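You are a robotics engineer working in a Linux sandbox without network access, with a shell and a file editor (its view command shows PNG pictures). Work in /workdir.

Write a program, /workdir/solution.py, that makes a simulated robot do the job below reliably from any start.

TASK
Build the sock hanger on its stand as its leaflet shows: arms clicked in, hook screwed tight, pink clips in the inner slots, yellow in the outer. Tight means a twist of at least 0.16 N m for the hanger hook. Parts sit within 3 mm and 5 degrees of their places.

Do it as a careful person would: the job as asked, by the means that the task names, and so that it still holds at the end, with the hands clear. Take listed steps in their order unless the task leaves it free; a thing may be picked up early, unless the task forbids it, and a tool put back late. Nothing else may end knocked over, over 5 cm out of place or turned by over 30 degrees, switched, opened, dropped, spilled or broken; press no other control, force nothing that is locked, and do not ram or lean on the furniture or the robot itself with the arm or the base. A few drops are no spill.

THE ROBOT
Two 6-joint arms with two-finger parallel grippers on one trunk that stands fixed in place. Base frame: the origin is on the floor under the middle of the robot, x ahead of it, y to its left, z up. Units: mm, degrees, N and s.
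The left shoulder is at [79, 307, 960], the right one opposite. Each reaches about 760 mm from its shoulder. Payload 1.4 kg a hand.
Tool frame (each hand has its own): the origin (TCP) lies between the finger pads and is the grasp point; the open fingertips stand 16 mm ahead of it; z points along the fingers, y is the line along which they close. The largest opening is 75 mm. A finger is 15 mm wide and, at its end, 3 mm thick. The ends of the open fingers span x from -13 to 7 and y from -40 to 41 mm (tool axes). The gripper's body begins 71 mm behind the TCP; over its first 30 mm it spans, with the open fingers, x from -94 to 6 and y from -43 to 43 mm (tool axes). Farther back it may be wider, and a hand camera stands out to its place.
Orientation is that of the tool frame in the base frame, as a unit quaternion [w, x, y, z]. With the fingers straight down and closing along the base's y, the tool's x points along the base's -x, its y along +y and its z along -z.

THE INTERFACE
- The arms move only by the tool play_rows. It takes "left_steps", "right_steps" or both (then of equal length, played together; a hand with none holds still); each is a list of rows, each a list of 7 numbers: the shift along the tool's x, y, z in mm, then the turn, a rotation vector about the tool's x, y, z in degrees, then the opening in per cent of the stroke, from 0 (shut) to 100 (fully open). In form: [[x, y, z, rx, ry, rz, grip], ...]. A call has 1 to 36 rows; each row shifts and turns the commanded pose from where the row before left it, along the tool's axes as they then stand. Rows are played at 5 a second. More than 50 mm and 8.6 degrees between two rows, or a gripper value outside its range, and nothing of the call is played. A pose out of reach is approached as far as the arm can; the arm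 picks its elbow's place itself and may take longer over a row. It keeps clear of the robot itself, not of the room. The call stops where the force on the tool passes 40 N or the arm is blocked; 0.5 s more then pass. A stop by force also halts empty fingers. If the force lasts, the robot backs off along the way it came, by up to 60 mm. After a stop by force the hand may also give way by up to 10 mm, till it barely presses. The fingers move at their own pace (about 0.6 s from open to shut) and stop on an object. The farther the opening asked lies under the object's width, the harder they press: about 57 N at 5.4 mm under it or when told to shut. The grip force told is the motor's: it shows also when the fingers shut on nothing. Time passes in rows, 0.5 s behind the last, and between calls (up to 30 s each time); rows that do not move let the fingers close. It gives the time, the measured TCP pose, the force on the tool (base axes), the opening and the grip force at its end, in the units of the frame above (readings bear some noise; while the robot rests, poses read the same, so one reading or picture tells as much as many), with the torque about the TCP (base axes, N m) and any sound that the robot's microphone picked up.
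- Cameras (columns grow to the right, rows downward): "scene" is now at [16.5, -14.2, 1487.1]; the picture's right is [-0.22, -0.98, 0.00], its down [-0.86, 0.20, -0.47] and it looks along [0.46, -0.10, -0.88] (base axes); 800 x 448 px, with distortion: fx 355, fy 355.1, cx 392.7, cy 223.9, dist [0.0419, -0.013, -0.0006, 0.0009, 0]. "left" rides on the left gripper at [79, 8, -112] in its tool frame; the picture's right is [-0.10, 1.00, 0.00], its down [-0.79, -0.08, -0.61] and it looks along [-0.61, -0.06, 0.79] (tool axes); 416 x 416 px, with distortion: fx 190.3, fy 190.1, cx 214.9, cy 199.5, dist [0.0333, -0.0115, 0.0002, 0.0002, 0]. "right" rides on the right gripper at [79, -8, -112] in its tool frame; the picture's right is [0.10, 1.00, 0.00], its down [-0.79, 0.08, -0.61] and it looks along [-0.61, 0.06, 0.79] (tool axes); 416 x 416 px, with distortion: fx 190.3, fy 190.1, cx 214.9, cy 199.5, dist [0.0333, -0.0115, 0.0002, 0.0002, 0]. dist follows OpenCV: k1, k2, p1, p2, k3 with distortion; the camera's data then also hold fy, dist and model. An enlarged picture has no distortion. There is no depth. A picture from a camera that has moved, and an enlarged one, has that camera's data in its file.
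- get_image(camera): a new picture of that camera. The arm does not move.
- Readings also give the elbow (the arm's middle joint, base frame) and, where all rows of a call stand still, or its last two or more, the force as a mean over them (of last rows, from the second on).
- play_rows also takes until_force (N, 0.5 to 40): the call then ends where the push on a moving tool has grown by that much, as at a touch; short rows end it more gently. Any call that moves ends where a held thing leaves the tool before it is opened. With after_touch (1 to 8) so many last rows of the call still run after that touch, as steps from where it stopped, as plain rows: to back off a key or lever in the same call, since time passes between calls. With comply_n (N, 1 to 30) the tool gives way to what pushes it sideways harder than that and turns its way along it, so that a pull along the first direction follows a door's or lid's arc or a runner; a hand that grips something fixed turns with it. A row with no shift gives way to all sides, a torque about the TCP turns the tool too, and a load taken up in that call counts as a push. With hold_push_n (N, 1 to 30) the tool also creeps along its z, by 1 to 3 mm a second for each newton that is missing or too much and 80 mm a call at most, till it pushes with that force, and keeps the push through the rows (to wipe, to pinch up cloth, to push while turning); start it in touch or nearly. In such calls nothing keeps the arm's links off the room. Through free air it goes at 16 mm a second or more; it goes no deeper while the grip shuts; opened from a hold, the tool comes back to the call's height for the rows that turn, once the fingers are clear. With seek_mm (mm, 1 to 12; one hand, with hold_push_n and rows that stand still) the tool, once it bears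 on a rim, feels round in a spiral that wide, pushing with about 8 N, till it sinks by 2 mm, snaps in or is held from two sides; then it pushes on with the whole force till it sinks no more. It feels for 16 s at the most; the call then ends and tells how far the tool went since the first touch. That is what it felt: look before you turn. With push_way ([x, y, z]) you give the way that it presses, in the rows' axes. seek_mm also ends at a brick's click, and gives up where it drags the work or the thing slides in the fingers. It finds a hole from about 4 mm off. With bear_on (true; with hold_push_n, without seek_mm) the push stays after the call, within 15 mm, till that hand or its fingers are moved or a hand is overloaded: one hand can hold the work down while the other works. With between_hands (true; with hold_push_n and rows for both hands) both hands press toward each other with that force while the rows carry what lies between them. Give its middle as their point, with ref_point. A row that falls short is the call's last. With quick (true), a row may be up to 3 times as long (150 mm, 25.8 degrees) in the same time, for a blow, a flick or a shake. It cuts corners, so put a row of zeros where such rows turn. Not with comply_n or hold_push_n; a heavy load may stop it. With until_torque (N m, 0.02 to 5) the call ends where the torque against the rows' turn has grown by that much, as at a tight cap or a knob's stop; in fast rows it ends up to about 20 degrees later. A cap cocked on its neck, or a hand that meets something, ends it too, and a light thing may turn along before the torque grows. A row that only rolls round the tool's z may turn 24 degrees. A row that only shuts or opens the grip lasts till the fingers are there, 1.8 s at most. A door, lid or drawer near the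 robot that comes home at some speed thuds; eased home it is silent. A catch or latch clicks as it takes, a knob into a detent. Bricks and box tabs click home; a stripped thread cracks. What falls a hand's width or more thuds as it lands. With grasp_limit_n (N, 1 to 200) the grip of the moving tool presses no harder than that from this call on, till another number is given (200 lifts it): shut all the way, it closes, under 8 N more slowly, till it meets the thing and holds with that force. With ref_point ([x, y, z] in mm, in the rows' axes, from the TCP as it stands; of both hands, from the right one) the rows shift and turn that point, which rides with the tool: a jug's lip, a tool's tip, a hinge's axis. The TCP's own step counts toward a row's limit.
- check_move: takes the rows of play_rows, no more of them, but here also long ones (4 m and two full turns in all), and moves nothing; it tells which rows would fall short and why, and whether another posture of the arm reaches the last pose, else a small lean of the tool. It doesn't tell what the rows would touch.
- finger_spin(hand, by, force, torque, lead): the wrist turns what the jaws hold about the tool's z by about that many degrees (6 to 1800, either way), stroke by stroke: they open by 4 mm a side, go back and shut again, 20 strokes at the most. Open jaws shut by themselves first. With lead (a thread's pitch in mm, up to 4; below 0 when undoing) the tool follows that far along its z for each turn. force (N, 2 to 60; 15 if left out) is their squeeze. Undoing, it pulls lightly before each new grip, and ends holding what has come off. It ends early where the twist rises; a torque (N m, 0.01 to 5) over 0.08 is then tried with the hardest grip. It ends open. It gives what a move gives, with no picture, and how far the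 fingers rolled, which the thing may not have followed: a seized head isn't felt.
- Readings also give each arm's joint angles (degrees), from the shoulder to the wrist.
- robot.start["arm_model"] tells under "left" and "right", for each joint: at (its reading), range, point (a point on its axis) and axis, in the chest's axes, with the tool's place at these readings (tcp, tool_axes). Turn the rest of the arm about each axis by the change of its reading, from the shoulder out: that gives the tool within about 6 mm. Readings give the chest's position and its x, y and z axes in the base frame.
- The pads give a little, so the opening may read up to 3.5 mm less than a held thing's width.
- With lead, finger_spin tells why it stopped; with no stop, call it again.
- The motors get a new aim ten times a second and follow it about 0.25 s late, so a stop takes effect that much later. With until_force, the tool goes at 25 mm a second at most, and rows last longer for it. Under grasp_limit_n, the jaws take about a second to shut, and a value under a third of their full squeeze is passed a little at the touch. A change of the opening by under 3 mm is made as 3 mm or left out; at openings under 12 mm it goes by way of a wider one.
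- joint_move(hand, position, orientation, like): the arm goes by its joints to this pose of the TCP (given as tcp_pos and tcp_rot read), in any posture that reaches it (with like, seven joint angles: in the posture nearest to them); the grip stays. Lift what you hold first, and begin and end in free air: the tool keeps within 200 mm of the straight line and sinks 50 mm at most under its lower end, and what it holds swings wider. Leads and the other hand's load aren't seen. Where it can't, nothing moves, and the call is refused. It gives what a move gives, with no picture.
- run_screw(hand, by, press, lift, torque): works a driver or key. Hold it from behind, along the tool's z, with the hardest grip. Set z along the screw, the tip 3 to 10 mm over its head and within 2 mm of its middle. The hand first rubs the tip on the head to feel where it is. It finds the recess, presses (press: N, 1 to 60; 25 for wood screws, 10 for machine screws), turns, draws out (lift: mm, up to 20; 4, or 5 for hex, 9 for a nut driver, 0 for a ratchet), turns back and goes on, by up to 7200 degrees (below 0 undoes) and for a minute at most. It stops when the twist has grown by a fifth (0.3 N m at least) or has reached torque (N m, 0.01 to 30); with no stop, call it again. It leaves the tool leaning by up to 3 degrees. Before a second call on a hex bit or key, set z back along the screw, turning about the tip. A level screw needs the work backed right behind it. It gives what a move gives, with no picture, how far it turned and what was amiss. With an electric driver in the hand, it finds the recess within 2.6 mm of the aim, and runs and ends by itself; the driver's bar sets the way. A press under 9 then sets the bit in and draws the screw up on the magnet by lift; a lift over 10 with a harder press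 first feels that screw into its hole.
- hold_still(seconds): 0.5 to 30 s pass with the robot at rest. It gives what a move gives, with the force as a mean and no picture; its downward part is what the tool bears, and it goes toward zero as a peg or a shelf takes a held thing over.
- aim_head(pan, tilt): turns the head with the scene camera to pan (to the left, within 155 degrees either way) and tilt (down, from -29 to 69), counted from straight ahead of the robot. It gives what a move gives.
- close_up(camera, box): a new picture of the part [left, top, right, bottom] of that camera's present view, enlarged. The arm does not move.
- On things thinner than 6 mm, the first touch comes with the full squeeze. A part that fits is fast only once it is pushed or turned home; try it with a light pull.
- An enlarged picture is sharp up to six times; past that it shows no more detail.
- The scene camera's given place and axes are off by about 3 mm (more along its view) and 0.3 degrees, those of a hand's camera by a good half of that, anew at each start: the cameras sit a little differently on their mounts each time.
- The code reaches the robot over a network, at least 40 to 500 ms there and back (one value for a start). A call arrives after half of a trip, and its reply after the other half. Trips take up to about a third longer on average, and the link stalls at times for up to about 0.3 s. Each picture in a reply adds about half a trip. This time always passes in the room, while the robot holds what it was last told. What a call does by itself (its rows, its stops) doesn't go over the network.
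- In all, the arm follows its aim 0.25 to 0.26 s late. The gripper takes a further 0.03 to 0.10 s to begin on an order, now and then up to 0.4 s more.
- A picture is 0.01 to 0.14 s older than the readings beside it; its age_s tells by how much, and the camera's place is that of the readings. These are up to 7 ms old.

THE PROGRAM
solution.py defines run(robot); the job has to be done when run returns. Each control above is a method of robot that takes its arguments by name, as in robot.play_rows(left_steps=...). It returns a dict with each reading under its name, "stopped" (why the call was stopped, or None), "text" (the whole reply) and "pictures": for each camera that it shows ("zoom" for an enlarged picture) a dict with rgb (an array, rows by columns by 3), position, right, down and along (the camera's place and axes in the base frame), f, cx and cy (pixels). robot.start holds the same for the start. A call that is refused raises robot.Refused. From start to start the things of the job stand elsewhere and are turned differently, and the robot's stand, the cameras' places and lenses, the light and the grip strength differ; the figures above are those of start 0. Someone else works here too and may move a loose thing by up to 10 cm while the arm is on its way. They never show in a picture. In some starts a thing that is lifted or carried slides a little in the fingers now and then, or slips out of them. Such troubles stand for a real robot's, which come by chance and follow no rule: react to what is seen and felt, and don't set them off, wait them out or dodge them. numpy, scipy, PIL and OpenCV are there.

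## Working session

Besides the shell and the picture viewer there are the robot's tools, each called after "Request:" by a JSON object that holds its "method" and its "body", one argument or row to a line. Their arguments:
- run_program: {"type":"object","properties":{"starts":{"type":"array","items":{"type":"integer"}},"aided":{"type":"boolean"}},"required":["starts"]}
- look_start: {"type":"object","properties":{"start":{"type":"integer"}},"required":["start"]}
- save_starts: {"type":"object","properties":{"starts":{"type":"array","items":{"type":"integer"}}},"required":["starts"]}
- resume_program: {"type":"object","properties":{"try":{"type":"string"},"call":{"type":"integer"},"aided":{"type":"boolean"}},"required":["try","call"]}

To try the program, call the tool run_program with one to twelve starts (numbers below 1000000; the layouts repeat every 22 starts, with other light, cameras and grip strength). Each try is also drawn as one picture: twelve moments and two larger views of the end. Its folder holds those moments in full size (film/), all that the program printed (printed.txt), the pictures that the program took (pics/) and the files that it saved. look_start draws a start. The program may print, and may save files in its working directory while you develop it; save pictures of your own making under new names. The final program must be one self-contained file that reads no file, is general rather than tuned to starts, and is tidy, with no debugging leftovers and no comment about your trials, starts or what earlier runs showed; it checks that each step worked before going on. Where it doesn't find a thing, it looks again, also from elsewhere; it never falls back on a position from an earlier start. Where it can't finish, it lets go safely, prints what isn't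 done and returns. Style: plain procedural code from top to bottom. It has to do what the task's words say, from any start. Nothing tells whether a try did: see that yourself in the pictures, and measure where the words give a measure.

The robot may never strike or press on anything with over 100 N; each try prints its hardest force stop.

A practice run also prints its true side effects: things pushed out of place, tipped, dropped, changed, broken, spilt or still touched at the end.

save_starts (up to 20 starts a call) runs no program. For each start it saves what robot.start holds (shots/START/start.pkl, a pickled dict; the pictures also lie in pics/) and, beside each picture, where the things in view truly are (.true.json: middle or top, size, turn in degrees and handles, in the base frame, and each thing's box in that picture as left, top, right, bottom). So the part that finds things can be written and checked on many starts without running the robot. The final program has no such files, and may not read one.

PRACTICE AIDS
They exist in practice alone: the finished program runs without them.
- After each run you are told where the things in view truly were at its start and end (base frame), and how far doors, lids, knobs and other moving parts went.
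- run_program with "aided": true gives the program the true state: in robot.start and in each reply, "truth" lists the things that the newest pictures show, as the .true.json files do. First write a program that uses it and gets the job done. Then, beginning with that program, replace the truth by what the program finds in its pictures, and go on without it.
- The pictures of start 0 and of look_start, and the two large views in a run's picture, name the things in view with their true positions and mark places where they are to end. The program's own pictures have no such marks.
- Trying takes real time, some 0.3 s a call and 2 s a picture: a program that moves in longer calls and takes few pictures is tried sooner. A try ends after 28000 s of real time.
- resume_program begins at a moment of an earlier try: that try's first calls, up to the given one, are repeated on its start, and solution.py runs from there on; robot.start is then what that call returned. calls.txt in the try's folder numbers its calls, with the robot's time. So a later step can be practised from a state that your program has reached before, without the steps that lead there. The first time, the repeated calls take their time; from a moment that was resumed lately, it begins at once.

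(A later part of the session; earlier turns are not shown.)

```bash
cd /workdir; cat src/70_plan.py
```

```text
# ---------------------------------------------------------------- choosing hand, grip and way

HOP = 7.0
ROLLS = (0, 3, -3, 5, -5, 7, -7, 9, -9)


def way_out(stop, maps):
    """The shift that takes a part out of its slot or from under the hanger; None where it can be lifted straight."""
    points = points_of(stop)
    if stop["site"] == "slot":
        return slot_way(stop) * (15 + ((frame_of(stop)[:3, 3] - points) @ slot_way(stop)).max()) + 5 * UP
    if stop["site"] == "table" and points[:, 2].max() < HUB_TOP and (maps[2][cells(points[from_hub(points) < 155])] > HUB_TOP).any():
        nearest = (points[from_hub(points).argmin()] - now["hub"][:3, 3]) * (1, 1, 0)
        return unit(nearest) * 158 - nearest + UP * min(25, HUB_TOP - 6 - points[:, 2].max())


def gape(stop):
    """How wide the fingers come apart for a part at a stop."""
    return 50 if stop["kind"] == "hook" and lean(frame_of(stop)) > 45 else KIT[stop["kind"]]["wide"]


def rolling(tools):
    """How awkward it is that one finger stands lower than the other."""
    return (tools[..., 2, 1] / 0.4) ** 2


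def efforts(stop, maps, picking):
    """For each hand and grip, how awkward it is to hold a part at a stop."""
    kit, frame = KIT[stop["kind"]], frame_of(stop)
    tools = frame @ kit["grips"]
    usable = kit["fine"] & (rolling(tools) < 2.4) & (tools[..., 2, 2] < dict(stud=-0.62, slot=-0.08, hole=-0.08).get(stop["site"], -0.49))
    if stop["site"] == "pocket":
        usable &= (TILTS >= -10) & (TILTS <= np.array([[55], [50]]))
    lift, side = dict(slot=75, hole=90).get(stop["site"], 20), way_out(stop, maps)
    width = gape(stop) if picking or stop["site"] != "pocket" else 20
    cost = np.full((2, *usable.shape), np.inf)
    for i, hand in enumerate(HANDS):
        cost[i][usable] = effort(hand, tools[usable], width, maps, lift, side)
        for turn in (-20, -40, -60) if stop["site"] == "stud" else ():
            cost[i][usable] = np.maximum(cost[i][usable], effort(hand, frame @ spin(turn) @ kit["grips"][usable], width, maps))
    edge_on = (stop["site"] == "slot") * (abs(tools[..., 2, :] @ (79, 0, -112, 1) - HUB_TOP + 1) < 12)
    return cost + rolling(tools) + 4 * edge_on + stop.get("strain", 0) + 4 * (side is not None and stop["site"] == "table")


def tipped(cost):
    """Efforts for setting the hook down on a slant, from which it drops upright."""
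    padded = np.pad(cost, ((0, 0), (0, 0), (6, 6)), constant_values=np.inf)
    return np.array([padded[..., 6 + k:6 + k + cost.shape[2]] + (k / 3) ** 2 for k in range(-6, 7)])


def slanting(stop):
    return stop["kind"] == "hook" and stop["site"] == "table" and lean(stop["frame"]) < 10


def elbow_room(maps):
    """A map of how far it is to the nearest thing."""
    return cv2.distanceTransform((maps[0] <= TABLE).astype(np.uint8), cv2.DIST_L2, 3) * CELL


def free_spots(maps):
    """Some spots of the bare table, clear of the hanger."""
    grid = np.stack(np.meshgrid(np.arange(240, 700, 20), np.arange(-400, 420, 20), [TABLE]), -1).reshape(-1, 3)
    grid = grid[(from_hub(grid) > 175) & np.all([on_ground(grid + (*step, 0)) for step in circle(45, 8)], axis=0)]
    free, spots = np.minimum(elbow_room(maps)[cells(grid)], 90) - grid[:, 0] / 25, []
    while len(spots) < 12 and free.max() > 8:
        spots.append(grid[free.argmax()])
        free[np.linalg.norm(grid - spots[-1], axis=1) < 55] = 0
    return spots


def bare(points, maps):
    return on_ground(points).all() and maps[2][cells(points)].max() <= TABLE


def table_stops(kind, maps):
    """Stops on the bare table, where a part can be set down to be taken anew with another grip or hand."""
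    rests = KIT[kind]["rests"][1:2] if kind == "arm" else KIT[kind]["rests"]
    frames = [spin(yaw, spot) @ rest for spot in free_spots(maps) for rest in rests for yaw in range(0, 360, 20)]
    return [dict(kind=kind, site="table", frame=frame, strain=3 * ramp((inv(now["table"]) @ frame)[0, 3], -190, -290))
            for frame in frames if bare(apply(frame, KIT[kind]["points"]), maps)]


def slot_stops(kind):
    """Stops in the free slots, where a clip can hang to be taken anew."""
    return [on_hanger(kind, k, yaw) for k in vacant(kind) for yaw in range(0, 360, 20) if kind in SLOT_RADIUS]


def askew(stop, roll):
    """A pocket entered with the arm rolled a little, which its play allows and which gains reach."""
    local = stop["local"] @ pose((0, 0, -9), (roll, 0, 0)) @ pose((0, 0, 9))
    return dict(stop, local=local, frame=hanger() @ local, strain=abs(roll) * 0.7)


def open_goals(kind):
    """The free places for a kind of part; each is a list of stops that are all equally right.

    As in the leaflet, three arms go into every other pocket first."""
    free = [k for k in range(COUNTS[kind]) if (kind, k) not in now["built"]]
    if kind == "arm" and 3 < len(free) < 6:
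        free = [k for k in free if ("arm", (k + 2) % 6) in now["built"] or ("arm", (k + 4) % 6) in now["built"]]
    if kind == "arm":
        return [[askew(on_hanger(kind, k), roll) for roll in ROLLS] for k in free]
    return [[on_hanger(kind, k, yaw) for yaw in range(0, 360, 20 if kind == "hook" else 180)] for k in free]


def routes(things, urgent=(), aside=()):
    """For each free place, the first move on the easiest way there; the most awkward place comes first.

    A way has up to two stops between. With aside (parts to keep clear of), it begins with one on the table.
    A move is the place's name, the thing, the hand, the grip, the stop and the slant at which to let go there."""
    kind, habit = things[0]["kind"], ((abs(TILTS) - 25) / 45) ** 2 + 0.5 * (TILTS < 0)
    picks = np.array([efforts(thing, reliefs(thing), True) + habit for thing in things])
    haste = np.reshape([20 * among(thing, urgent) for thing in things], (-1, 1, 1, 1))
    maps, moves, stops = reliefs(*things[:len(things) == 1]), [], None
    for goal in open_goals(kind):
        ends = np.array([efforts(stop, maps, False) for stop in goal])
        options, onward, name = goal, ends, goal[0]["name"]
        if aside or (picks + ends.min(0) - haste).min() > HOP - haste.max():
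            if stops is None:
                later = reliefs(*things[:len(things) == 1], more=aside)
                stops = [] if aside else slot_stops(kind)
                stops += table_stops(kind, later) if aside or any(thing["site"] == "table" for thing in things) else []
                takes = np.array([efforts(stop, later, True) for stop in stops]).reshape(-1, *ends.shape[1:])
                leaves = np.array([tipped(c).min(0) if slanting(stop) else c for stop, c in zip(stops, takes)]).reshape(takes.shape)
            for _ in range(2):
                worth = HOP + (takes + habit + onward.min(0)).min((1, 2, 3))
                options = goal + [dict(stop, bound=name) for stop in stops]
                onward = np.concatenate([ends, leaves + worth[:, None, None, None]])
            onward[:len(goal)] += np.inf if aside else 0
        total = picks + onward.min(0)
        i, *grip = np.unravel_index((total - haste).argmin(), total.shape)
        stop = options[onward[(slice(None), *grip)].argmin()]
        slant = 5 * (tipped(efforts(stop, later, True))[(slice(None), *grip)].argmin() - 6) if slanting(stop) else 0
        urge = total.min() * (-1 if aside else 1) + 1000 * (things[i].get("bound") == name)
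        if total.min() < np.inf:
            moves.append((urge, name, things[i], HANDS[grip[0]], KIT[kind]["grips"][grip[1], grip[2]], stop, slant))
        now["log"] = now.get("log", []) + [round(float(total.min()), 1)]  #dbg
    return [move_[1:] for move_ in sorted(moves, key=lambda move_: -move_[0])]


def hindered(things, arms):
    """The things that get harder to take once these arms stand."""
    return [thing for thing in things if arms and
            efforts(thing, reliefs(thing, more=arms), True).min() > efforts(thing, reliefs(thing), True).min() + 2.5]


def grounded(kind, frame):
    return raised(frame, TABLE - apply(frame, KIT[kind]["bulk"])[:, 2].min())


def on_edge(roll):
    """The step from an arm that stands on its feet to one that is rolled so far and touches the table with both ends."""
    kit = KIT["arm"]
    frames = [resting(ARM, kit["middle"], rot((roll, 0, 0)) @ rot((0, slope, 0)) @ UP) for slope in range(-7, 8)]
    return inv(kit["rests"][1]) @ min(frames, key=lambda frame: apply(frame, kit["middle"])[2])


def drawn_off(tool):
    """A rolled hand's pose once it is drawn off a part along the table, which makes the part topple after it."""
    return pose((backed(tool, 20) - tool)[:3, 3] * (1, 1, 0)) @ tool


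def odd_grips(thing):
    """Grips on the thin stretches of a part as it lies, in the part's frame. They may be somewhat askew."""
    kind, frame = thing["kind"], thing["frame"]
    along, outline = bearing(frame[:3, :3] @ KIT[kind]["long"]), KIT[kind]["shape"][0][::4, :3]
    tools = np.array([spin(along + way + yaw, spot) @ pose(turn=(roll, 0, 0)) @ pinch((0, 0, 1.5), 0, tilt)
                      for spot in apply(frame, KIT[kind]["stretches"]) for way in (0, 180) for yaw in range(-40, 41, 20)
                      for roll in range(-30, 31, 15) for tilt in range(-36, 61, 12)])
    lifted = np.array([over_table(tool, ODD_WIDE, TABLE) for tool in tools])
    odd = inv(frame) @ lifted[np.linalg.norm((lifted - tools)[:, :3, 3], axis=1) < 4]
    odd = odd[untouched(outline, odd, ODD_WIDE - 4)]
    return odd[untouched(outline, [squared(kind, grip) for grip in odd], ODD_THICK[1])]


def fetch_move(thing):
    """The easiest way to lay a part down handier with an odd grip: cost, hand, grip and the frame in which to let go.

    An arm that is let go on its edge topples onto its feet; one on its back is first toppled onto its side."""
    kind, maps, later, drops = thing["kind"], reliefs(thing), reliefs(thing, more=arms_to_come()), [(EYE, 0)]
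    if kind == "arm":
        drops = [(on_edge(roll), (roll / 12) ** 2) for roll in range(-32, 33, 4)]
        drops += [(on_edge(side * roll), roll / 2 - 35) for side in (1, -1) for roll in (108, 112, 116) if lean(thing["frame"]) > 135]
    stops = [(stop["frame"], efforts(stop, later, True).min() + stop["strain"] + 2 * HOP * (kind == "hook" and not slanting(stop)))
             for stop in table_stops(kind, later)]
    frames = np.array([frame @ step for frame, _ in stops for step, _ in drops]).reshape(-1, 4, 4)
    landing = np.array([handy + risk for _, handy in stops for _, risk in drops])
    odd, corners, best = odd_grips(thing), np.vstack(hand_parts(ODD_THICK[1])), (np.inf,)
    tools, skew = thing["frame"] @ odd, np.array([size(between(grip, squared(kind, grip))[3:]) for grip in odd])
    for hand in HANDS:
        picks = effort(hand, tools, ODD_WIDE, maps, 20, way_out(thing, maps)) + rolling(tools) + (skew / 18) ** 2
        for i in np.argsort(picks):
            if picks[i] + landing.min(initial=np.inf) < best[0]:
                ends = frames @ squared(kind, odd[i])
                lifts = np.maximum(0, TABLE + 6 * (corners[:, 2] < -11) - ends[:, 2, :3] @ corners.T - ends[:, 2, 3:]).max(1)
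                ends[:, 2, 3] += lifts
                total = picks[i] + landing + rolling(ends) + 2 * (1 + ends[:, 2, 2]) + (lifts / 4) ** 2
                rows = np.argsort(total + np.maximum(0, 25 - reserve(hand, ends)) ** 2 / 20)[:30]
                ways = ends[rows], np.array([backed(drawn_off(end), 35) for end in ends[rows]])
                for row, cost in zip(rows, total[rows] + np.max([effort(hand, way, ODD_THICK[1], maps) for way in ways], axis=0)):
                    best = min(best, (cost, hand, odd[i], frames[row]), key=lambda move_: move_[0])
    return best


def pushed(frame, radius, spot, way):
    """Where a thing slides, whose weight rests about that radius out, when a fingertip pushes a spot of it a short way."""
    way = (way @ frame[:3, :3])[:2]
    shift = (radius ** 2 * way + spot * (spot @ way)) / (radius ** 2 + spot @ spot)
    return frame @ spin(np.degrees(spot[0] * shift[1] - spot[1] * shift[0]) / radius ** 2, (*shift, 0))


def rakes(points, spot, floor, free):
    """The shifts of a spot of a part that take it into the open, with their costs; the best come first."""
    def openness(places):
        return free[cells(places)].mean() + free[cells(places)].max() / 2 - places[:, 0].mean() / 12

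    middle, found = pose(points.mean(0)), []
    lever, radius = (spot - middle[:3, 3])[:2], 1.2 * size(points[:, :2].std(0))
    for way in np.c_[circle(1, 24), np.zeros(24)]:
        frame, snags = middle, 0
        for distance in range(10, 170, 10):
            if (way @ frame[:3, :3])[:2] @ lever > 0.7 * size(lever) + 3:
                break
            frame = pushed(frame, radius, lever, 10 * way)
            moved = apply(frame @ inv(middle), points)
            snags += (floor[0][cells(moved)] > moved[:, 2] + 3).mean()
            gain = openness(moved) - openness(points)
            if gain > 4 and on_ground(moved).mean() >= on_ground(points).mean():
                found.append((40 * snags + distance / 40 - gain / 3, way * distance))
    return sorted(found, key=lambda rake_: rake_[0])[:24]


def rake_move(thing):
    """The easiest way to rake a part into the open with the shut fingertips: cost, hand and the tool's four poses.

    The fingers may reach under the hanger. They go in over the part, down behind it, and out along the table."""
    points, maps, floor = apply(thing["frame"], KIT[thing["kind"]]["points"]), reliefs(thing), reliefs(thing, under=True)
    above = np.vstack([apply(hanger(), HUB_POINTS[::90])] + [apply(frame_of(it), KIT[it["kind"]]["points"][::3]) for it in hung()])
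    tips = np.array([spin(heading, 7.5 * UP) @ pose(turn=(roll, 0, 0)) @ pinch((0, 0, 0), 0, tilt)
                     for heading in range(-150, 151, 15) for roll in range(-40, 41, 20) for tilt in range(-36, 61, 12)])
    free, best = elbow_room(reliefs(thing, more=arms_to_come())).clip(None, 50), (np.inf,)
    for spot, hand in itertools.product(apply(thing["frame"], KIT[thing["kind"]]["stretches"]), HANDS):
        heights = points[np.linalg.norm(points[:, :2] - spot[:2], axis=1) < 16, 2]
        tools, hop = pose((*spot[:2], max(TABLE, heights.min()))) @ tips, np.ptp(heights) + 5
        starts = effort(hand, tools, 0, floor) + 2 * rolling(tools)
        rows = np.flatnonzero(starts < np.inf)
        rows = rows[untouched(above, tools[rows], 0, 3)]
        for cost, shift in rakes(points, spot, floor, free):
            if cost + starts[rows].min(initial=np.inf) < best[0]:
                total = cost + starts[rows] + effort(hand, pose(shift) @ tools[rows], 0, maps, hop)
                for i in (i for i in np.argsort(total)[:20] if total[i] < best[0]):
                    line = np.array([pose(unit(shift) * along) @ tools[rows[i]] for along in np.arange(-48, size(shift) + 1, 4)])
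                    line = line[untouched(points, line[:12], 0, 3.5).cumprod().sum() - 1:]
                    swept = np.concatenate([line[::3], raised(line[::3], hop)])
                    if len(line) > 1 and reserve(hand, line[0]) > 3 and room(hand, swept, 0, floor).all() and untouched(above, swept, 0, 2).all():
                        best = total[i], hand, (raised(line[-1], hop), raised(line[0], hop), line[0], line[-1])
    return best


def stranded(limit):
    """The parts on the table that no usual grip takes with an effort under the limit, or on to their places."""
    return [thing for thing in now["things"] if thing["site"] == "table" and
            (efforts(thing, reliefs(thing), True).min() > limit or thing["kind"] == "arm" and lean(thing["frame"]) > 30)]


def arms_to_come():
    return [on_hanger("arm", k) for k in range(6) if ("arm", k) not in now["built"]]


def choose(kind):
    """The next move of a kind of part, if there is one. What an arm of the hanger would shut in is used or put aside before."""
    things = [thing for thing in now["things"] if thing["kind"] == kind]
    if not things:
        raise lost("the next %s part" % kind)
    coming = arms_to_come()
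    urgent = hindered([thing for thing in now["things"] if thing["site"] == "table" and "bound" not in thing], coming)
    fallen = [thing for thing in things if thing.get("fallen")]
    moves = routes([thing for thing in things if thing["site"] == "slot"][:1] or things, urgent + fallen)
    if not moves:
        return None
    for name, thing, *rest in moves:
        if not hindered([other for other in urgent if other is not thing], [on_hanger(*name)]):
            return thing, *rest
    for thing in hindered([other for other in urgent if other is not moves[0][1]], [on_hanger(*moves[0][0])]):
        for move_ in routes([thing], aside=coming):
            return move_[1:]
    return moves[0][1:]


def clearing_move(kind):
    """The move that lays the nearest neighbour of a shut-in part aside."""
    shut_in = [thing for thing in now["things"] if thing["kind"] == kind]
    near = [(np.linalg.norm(points_of(thing)[::9, None, :2] - points_of(other)[::9, :2], axis=2).min(), other)
            for thing in shut_in for other in now["things"] if other["kind"] != kind and "local" not in other]
    for gap, other in sorted(near, key=lambda pair: pair[0]):
        for move_ in routes([other], aside=shut_in + arms_to_come()) if gap < 70 else ():
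            return move_[1:]
    raise Trouble("no way was found to bring the next %s part to its place" % kind)
```

```bash
cd /workdir; cat src/75_carry.py; cat src/40_move.py
```

```text
# ---------------------------------------------------------------- taking and carrying
# now["holding"] tells the hand, the kind of part, the openings that suit the grip and, as "held", the part's frame in the tool's.

def load_of(hand):
    holding = now["holding"]
    return apply(holding["held"], KIT[holding["kind"]]["points"]) if holding and holding["hand"] == hand else ()


def travel(hand, target):
    """Takes the tool to the target, well clear of everything. An empty hand goes high; a held part stays low."""
    start, maps, errors = where(hand), reliefs(), now["errors"][hand]
    base, width, load = footing(hand, errors), max(opening(hand), now["width"][hand]), load_of(hand)
    heights = np.arange(min(start[2, 3], target[2, 3]), 1070, 20)
    ends = np.array([[joints_for(hand, inv(base) @ raised(tool, height - tool[2, 3]), 509) for tool in (start, target)] for height in heights])
    ends = ends.clip(JOINT_LOW + 2 + errors[:6], JOINT_HIGH - 2 + errors[:6])
    count = int(np.ptp(ends, axis=1).max() / 4) + 2
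    grid = np.array([[base @ links(hand, q)[-1] for q in np.linspace(*pair, count)] for pair in ends])
    first, last = ((abs(heights - tool[2, 3]).argmin(), i) for tool, i in ((start, 0), (target, count - 1)))
    grid[first], grid[last] = start, target
    cost = np.array([[np.array([1000, 20, 4, 0])[room(hand, raised(row, drop), width, maps, load)] for row in grid] for drop in (0, -12)])
    cost = cost + 0.02 * (grid[..., 2, 3] - TABLE if len(load) else np.maximum(0, 900 - grid[..., 2, 3]))
    queue, reached = [(0, [first])], set()
    while queue[0][1][-1] != last:
        total, path = heapq.heappop(queue)
        if path[-1] not in reached:
            reached.add(path[-1])
            k, i = path[-1]
            onward = [((k + up, i), cost[0, k + up, i] + 1) for up in (1, -1) if 0 <= k + up < len(heights)]
            for node, more in onward + [((k, i + 1), cost[1, k, i:i + 2].max())] * (i + 1 < count):
                heapq.heappush(queue, (total + more, path + [node]))
    path = queue[0][1]
    corners = [node for before, node, after in zip(path, path[1:], path[2:]) if after[1] - before[1] == 1]
    way = [grid[node] for node in path for _ in range(1 + (node in corners))]
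    print("   way", round(queue[0][0]), [int(grid[node][2, 3]) for node in path[::4]], max(cost[0][node] for node in path).round())  #dbg
    if not move(hand, *way[1:]):
        raise Trouble("the %s hand stopped on its way: %s" % (hand, now["reply"]["stopped"]))
    if size((where(hand) - target)[:3, 3]) > 15:
        back = [reading_for(hand, tool) for tool in way[:-7:-1]]
        play(hand, steps_along(back[0], back[1:], 20, 8))
        raise Trouble("the %s hand met something on its way" % hand)


def parked(hand):
    return size(where(hand)[:3, 3] - rest_pose(hand)[:3, 3]) < 40


def park(hand):
    if not parked(hand):
        travel(hand, rest_pose(hand))


def approach(hand, target, width):
    """Takes the other hand out of the way and this one, opened so wide, to the target."""
    park(HANDS[hand == "left"])
    if opening(hand) > width + 20:
        set_width(hand, width, 3)
    now["width"][hand] = width
    travel(hand, target)


def focus_of(kind, hand, frame):
    """Of an arm, only the stretch near the fingers is looked at; the hook is not enlarged so far that its flutes count."""
    x = np.clip(apply(inv(frame) @ where(hand), (0, 0, 12))[0], 27, 100)
    return dict(arm=column(oblong(max(15, x - 60), min(136, x + 63), -12, 9), -10, 9), hook=column(circle(36, 8), 0, 72)).get(kind)


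def colour_of(fit):
    """Whether a fitted clip is pink or yellow."""
    rgb = fit["picture"]["rgb"]
    points = apply(fit["view"], KIT["pink"]["points"])
    u, v = np.round(pixels(fit["picture"], points[~hidden(points, np.zeros(3), fit["cover"], 1.0)])).astype(int).T
    shades = (rgb[v.clip(0, len(rgb) - 1), u.clip(0, len(rgb) - 1)] + 1.0) / now["white"]
    red, green, blue = np.median(shades[np.argsort(shades.min(1) / shades[:, 0])[:len(shades) // 2 + 1]], axis=0)
    return "yellow" if green - blue > 0.15 * red else "pink"


def find(hand, thing, frame, reach):
    """Where the hand's camera sees a thing that should be within reach (mm) of a frame."""
    kind, upright = thing["kind"], thing["site"] in ("hole", "slot")
    pivot = apply(frame, KIT[kind]["spot"])
    turns = (0,) if reach < 5 or upright else (0, -4, 4) if kind == "arm" else (0, -10, 10)
    guesses = perches(frame, thing) if thing["site"] == "slot" else [swung(frame, pivot, turn) for turn in turns]
    if kind == "hook" and lean(frame) > 45 and reach > 5:
        guesses += [frame @ spin(turn) for turn in (-15, 15)]
    if thing["site"] == "hole":
        guesses = [frame @ pose((0, 0, -65), (*tilt, 0)) @ pose((0, 0, 65)) for tilt in itertools.product((0, -3, 3), range(-12, 13, 3))]
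    fit = sight(hand, KIT[kind]["shape"], guesses, reach, (4, 4, 1, 1.5, 1.5, 0.2) if upright else (4, 4, 3, 2, 2, 4),
                around(hand, frame, thing), focus_of(kind, hand, frame))
    if fit["share"] < (0.55 if reach > 5 else 0.45) or kind in SLOT_RADIUS and colour_of(fit) != kind:
        now["missed"].append(frame[:3, 3])
        raise Trouble("the %s part is not where it was seen" % kind)
    return fit["frame"]


def grips_part(hand, thick):
    return thick[0] < opening(hand) < thick[1]


def in_hand():
    """Sees anew how the held part sits in the fingers, unless it is hidden; if it seems to have slid, it is sought more widely."""
    hand, kind, held, thick = (now["holding"][key] for key in ("hand", "kind", "held", "thick"))
    if not grips_part(hand, thick):
        raise Trouble("the %s part has slipped" % kind)
    pad, fits = where(hand) @ pose((0, 0, 12)), []
    give = np.array([1, 1, 1, 1, 1, 0.1 if kind in SLOT_RADIUS else 1.5])
    slides = [(0, turn, 0) for turn in range(-27, 28, 3)]
    slides += [held[:3, :3] @ KIT[kind]["long"] * turn for turn in range(-90, 91, 9) if thick == ODD_THICK]
    for turns, reach in (([(0, 0, 0)], 3), (slides, 7)):
        guesses = [pad @ pose(turn=turn) @ pose((0, 0, -12)) @ held for turn in turns]
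        fits.append(sight(hand, KIT[kind]["shape"], guesses, reach, give * (1 + reach / 4), around(hand, where(hand) @ held),
                          focus_of(kind, hand, where(hand) @ held)))
        if fits[0]["count"] < 55:
            return
        if fits[0]["share"] > 0.7:
            break
    fit = fits[-1] if fits[-1]["share"] > fits[0]["share"] + 0.08 else fits[0]
    if fit["share"] < 0.45:
        raise Trouble("the %s part is not seen in the fingers" % kind)
    now["holding"]["held"] = inv(where(hand)) @ fit["frame"]


def held_solids():
    holding = now["holding"]
    return placed(KIT[holding["kind"]]["shape"], where(holding["hand"]) @ holding["held"])[1]


def over_table(tool, width, level):
    """The pose, lifted if need be so that the fingertips stay clear of the table's level."""
    return backed(tool, max(0, level + 1.5 - apply(tool, hand_points(width)[0])[:, 2].min()) / size(tool[:2, 1]))


def pick(thing, hand, grip, width, thick):
    """Takes a thing, guided by the hand's camera, and lifts it clear. Tells whether the grip suited the thing as it was seen."""
    kind, frame = thing["kind"], frame_of(thing)
    approach(hand, backed(frame @ grip, 35), width)
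    frame = find(hand, thing, frame, 12)
    for height in (12, 0):
        level = apply(frame, KIT[kind]["bulk"])[:, 2].min() if thing["site"] == "table" else TABLE
        tool = over_table(frame @ grip, width, level)
        if reserve(hand, tool) < -4:
            thing["frame"] = frame
            return False
        if not move(hand, backed(tool, height), pace=10):
            raise Trouble("the fingers met something beside the %s part" % kind)
        frame = find(hand, thing, frame, 3) if height else frame
    settle(hand, tool, 0.8)
    set_width(hand, 0)
    shift = way_out(thing, reliefs(thing))
    steps = [raised(tool, 20), raised(tool, 40)] if shift is None else [raised(tool, shift[2]), pose(shift) @ tool]
    if not (grips_part(hand, thick) and all(move(hand, step, pace=8, rest=0) for step in steps)):
        raise Trouble("the fingers did not get the %s part" % kind)
    now["things"] = [it for it in now["things"] if it is not thing]
    grip = inv(frame) @ tool
    now["holding"] = dict(hand=hand, kind=kind, held=inv(squared(kind, grip) if thick == ODD_THICK else grip), thick=thick)
    if thing["site"] == "slot":
        out_of_slot(hand, thing)
    in_hand()
    return True


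def unload(hand):
    """Eases off until the tool no longer presses down."""
    for _ in range(6):
        if force(hand)[2] < 4:
            break
        play(hand, [np.r_[where(hand)[2, :3] * force(hand)[2] / 4, 0, 0, 0]] * 3)


def release(hand, width, height=35):
    """Opens the fingers and lifts the hand off."""
    set_width(hand, width)
    now["holding"], tool = None, where(hand)
    if abs(tool[2, 1]) > 0.7:
        tool = drawn_off(tool)
        move(hand, tool, pace=3)
    move(hand, backed(tool, height), pace=12)


def lay_down(hand):
    """Lays what the hand holds, as flat as it can, on a free spot of the table."""
    maps, load = reliefs(), load_of(hand)
    bulk = np.vstack([load, hand_points(30)[0]])
    tools = [tool_pose(spot, heading, tilt) for spot in free_spots(maps)[:5] for heading in range(-90, 91, 30) for tilt in range(-30, 61, 5)]
    tools = np.array([raised(tool, TABLE + 2 - apply(tool, bulk)[:, 2].min()) for tool in tools])
    cost = [apply(tool, load.mean(0))[2] + 100 * (not bare(apply(tool, load), maps)) for tool in tools]
    tool = tools[(cost + effort(hand, tools, 64, maps)).argmin()]
    travel(hand, raised(tool, 30))
    move(hand, tool, pace=6)
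    unload(hand)
    release(hand, opening(hand) + 20)


def free_hands():
    """Sets down what is held and takes both hands out of the way."""
    for hand in HANDS:
        if not parked(hand):
            unload(hand)
            if now["holding"] and now["holding"]["hand"] == hand and opening(hand) > 2.5:
                lay_down(hand)
            else:
                release(hand, now["width"][hand] or opening(hand) + 20, 25)
            park(hand)

# ---------------------------------------------------------------- where the hands truly are
# Each arm's errors: six joint offsets, the shoulder's shift (3) and lean (2), the camera's turn (3).

USUAL_ERRORS = np.array([0, 0, 0, 0, 0, 0, 2.1, 0, -2.2, 0, -1.0, 0, 0, 0])
ERROR_SPREAD = np.array([1, 0.6, 0.7, 2.5, 1.5, 2.5, 8, 5, 3, 0.15, 0.3, 0.15, 0.15, 0.15])
DEAD_BAND = np.array([0.05, 0.22, 0.1, 0.2, 0.23, 0.25])

now = {}


class Trouble(Exception):
    """A step that did not work out."""


def footing(hand, errors):
    return pose(shoulder(hand) + errors[6:9], (*errors[9:11], 0)) @ pose(-shoulder(hand))


def shifted(hand, tool, change, bend=0):
    """A tool's pose after a small change of the joints' angles, to which their sag is added so many times."""
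    q = joints_for(hand, tool)
    return links(hand, q + change + bend * sag(hand, q))[-1] @ inv(links(hand, q)[-1]) @ tool


def true_pose(hand, reading, errors=None):
    errors = now["errors"][hand] if errors is None else errors
    return footing(hand, errors) @ shifted(hand, reading, errors[:6], 1)


def reading_for(hand, tool):
    """What the motors will read when the tool is truly at this pose."""
    errors = now["errors"][hand]
    return shifted(hand, inv(footing(hand, errors)) @ tool, -errors[:6], -1)


def reserve(hand, tool):
    """Degrees left to a joint's limit or mm to the trunk, for one pose or many; below zero it is out of reach."""
    errors = now["errors"][hand]
    q = joints_for(hand, inv(footing(hand, errors)) @ tool) - errors[:6]
    ahead = (tool[..., 0, :] @ np.array([(-44, 0, -166, 1), (-44, 0, -100, 1), (79, 0, -112, 1)]).T - (240, 246, 188)).min(-1)
    return np.minimum(np.minimum(q - JOINT_LOW, JOINT_HIGH - q).min(-1), ahead)


def where(hand):
    return true_pose(hand, read_pose(now["reply"], hand))


def mount(hand, errors=None):
    """The hand's camera in its tool's frame."""
    return now["mount"][hand] @ pose(turn=(now["errors"][hand] if errors is None else errors)[11:14])


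def learn_from(hand, fit):
    """Adds a sight of the hub to what is known of an arm's errors."""
    noise = np.linalg.inv(fit["info"] + 1e-6 * np.eye(6)) + np.diag([0.6, 0.6, 0.4, 0.07, 0.07, 0.12]) ** 2
    sights = now["sights"][hand]
    sights.append((read_pose(now["reply"], hand), fit["view"], now["hub"], np.linalg.cholesky(np.linalg.inv(noise)).T))

    def misses(errors):
        return np.concatenate([weigh @ between(view, inv(true_pose(hand, reading, errors) @ mount(hand, errors)) @ hub)
                               for reading, view, hub, weigh in sights])

    errors = now["errors"][hand]
    slopes = np.array([(misses(errors + d) - misses(errors)) / 0.01 for d in np.eye(14) * 0.01]).T
    for _ in range(4):
        miss = misses(errors)
        trust = np.repeat(1 / (1 + (miss.reshape(-1, 6) ** 2).sum(1) / 25), 6) if len(sights) > 3 else np.ones(len(miss))
        errors = errors - np.linalg.solve(slopes.T @ (slopes * trust[:, None]) + np.diag(ERROR_SPREAD ** -2.0),
                                          slopes.T @ (trust * miss) + (errors - USUAL_ERRORS) / ERROR_SPREAD ** 2)
    now["errors"][hand] = errors


# ---------------------------------------------------------------- moving

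def opening(hand):
    return now["reply"][hand + "_opening"]


def force(hand):
    return np.array(now["reply"][hand + "_wrist_force"], float)


def play(hand, steps, **options):
    """Plays steps (tool axes) and tells whether all of them were played."""
    rows = [[*map(float, step), float(np.clip(now["width"][hand] / 0.75, 0, 100))] for step in steps]
    for i in range(0, len(rows), 36):
        now["reply"] = now["robot"].play_rows(**{hand + "_steps": rows[i:i + 36]}, **options)
        if "left the tool" in str(now["reply"]["stopped"]):
            now["holding"] = None
            raise Trouble("a part slipped out of the %s hand" % hand)
        if now["reply"]["stopped"] or "out of reach" in now["reply"]["text"]:
            return False
    return True


def steps_along(start, poses, pace, turn):
    steps = []
    for end in poses:
        whole = between(start, end)
        count = max(1, int(np.ceil(max(size(whole[:3]) / pace, size(whole[3:]) / turn))))
        frames = [nudged(start, whole * i / count) for i in range(count + 1)]
        steps += [between(a, b) for a, b in zip(frames, frames[1:])]
        start = end
    return steps


def move(hand, *poses, pace=40, turn=8, rest=1, **options):
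    """Takes the tool through true poses and tells whether it got there. The command leads each joint by its friction."""
    aims = [read_pose(now["reply"], hand)] + [reading_for(hand, p) for p in poses]
    q = joints_for(hand, np.array(aims))
    lead = np.clip(3 * (q[-1] - q[-2]), -DEAD_BAND, DEAD_BAND)
    start, aims[-1] = shifted(hand, aims[0], now["slack"][hand]), shifted(hand, aims[-1], lead)
    done = play(hand, steps_along(start, aims[1:], pace, turn) + [np.zeros(6)] * rest, **options)
    lag = q[-1] - joints_for(hand, read_pose(now["reply"], hand))
    now["slack"][hand] = (lead + 0.5 * lag * (abs(lag).max() < 2.5)) * done
    return done or not now["reply"]["stopped"] and abs(between(where(hand), poses[-1])).max() < 4


def wind(hand, angle, **options):
    """Swings the tool clockwise about the hub's axis, in steps that do not strain against what it holds."""
    start, axis, count = where(hand), now["hub"][:3, 3], int(abs(angle) / 6) + 1
    aims = [reading_for(hand, swung(start, axis, angle * i / count)) for i in range(count + 1)]
    now["slack"][hand] = np.zeros(6)
    return play(hand, steps_along(aims[0], aims[1:], 40, 8) + [np.zeros(6)], **options)


def settle(hand, target, within=0.6):
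    """In free air: works off what the soft joints leave between the tool and its target, and grows less exacting with each try."""
    for tries in range(7):
        off = max(map(size, between(where(hand), target).reshape(2, 3)))
        if off < within + tries ** 2 / 16 or off > 4.5 and tries > 2:
            break
        move(hand, target, pace=20)


def set_width(hand, width, rest=4, **options):
    now["width"][hand] = width
    play(hand, [np.zeros(6)] * rest, **options)


# ---------------------------------------------------------------- looking

def close_up(camera, points, margin=6):
    """An enlarged picture that holds points given in the camera's frame."""
    lens = now["lens"][camera]
    frame = np.array(lens["rgb"].shape[1::-1], float)
    spots = pixels(lens, points[points[:, 2] > 20]).clip(0, frame)
    box = frame * np.clip(np.max((np.ptp(spots, axis=0) + 2 * margin) / frame), 1 / 6, 1)
    corner = np.clip((spots.min(0) + spots.max(0) - box) / 2, 0, frame - box)
    return now["robot"].close_up(camera=camera, box=[int(round(v)) for v in (*corner, *(corner + box))])["pictures"]["zoom"]


def eye_of(camera):
    return now["scene"] if camera == "scene" else where(camera) @ mount(camera)


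def own_fingers(hand):
    return [solid(corners) @ mount(hand) for corners in hand_parts(opening(hand))[:3]]


def sight(camera, shape, guesses, reach, give, cover=(), focus=None):
    """Fits a shape near its guessed frames, off by up to reach (mm); cover lists solids in the base frame."""
    eye = eye_of(camera)
    views = [inv(eye) @ guess for guess in guesses]
    points = np.vstack([apply(view, shape[0][::5, :3] if focus is None else focus) for view in views])
    if np.median(points[:, 2]) < 40:
        return dict(frame=guesses[0], view=views[0], share=0.0, count=0, info=np.zeros((6, 6)))
    picture = close_up(camera, points, 3 + reach * now["lens"][camera]["f"] / np.median(points[:, 2]))
    cover = [part @ eye for part in cover] + (own_fingers(camera) if camera in HANDS else [])
    fit = search(picture, shape, views, reach, cover, give)
    return dict(fit, frame=eye @ fit["view"], picture=picture, cover=cover)
```

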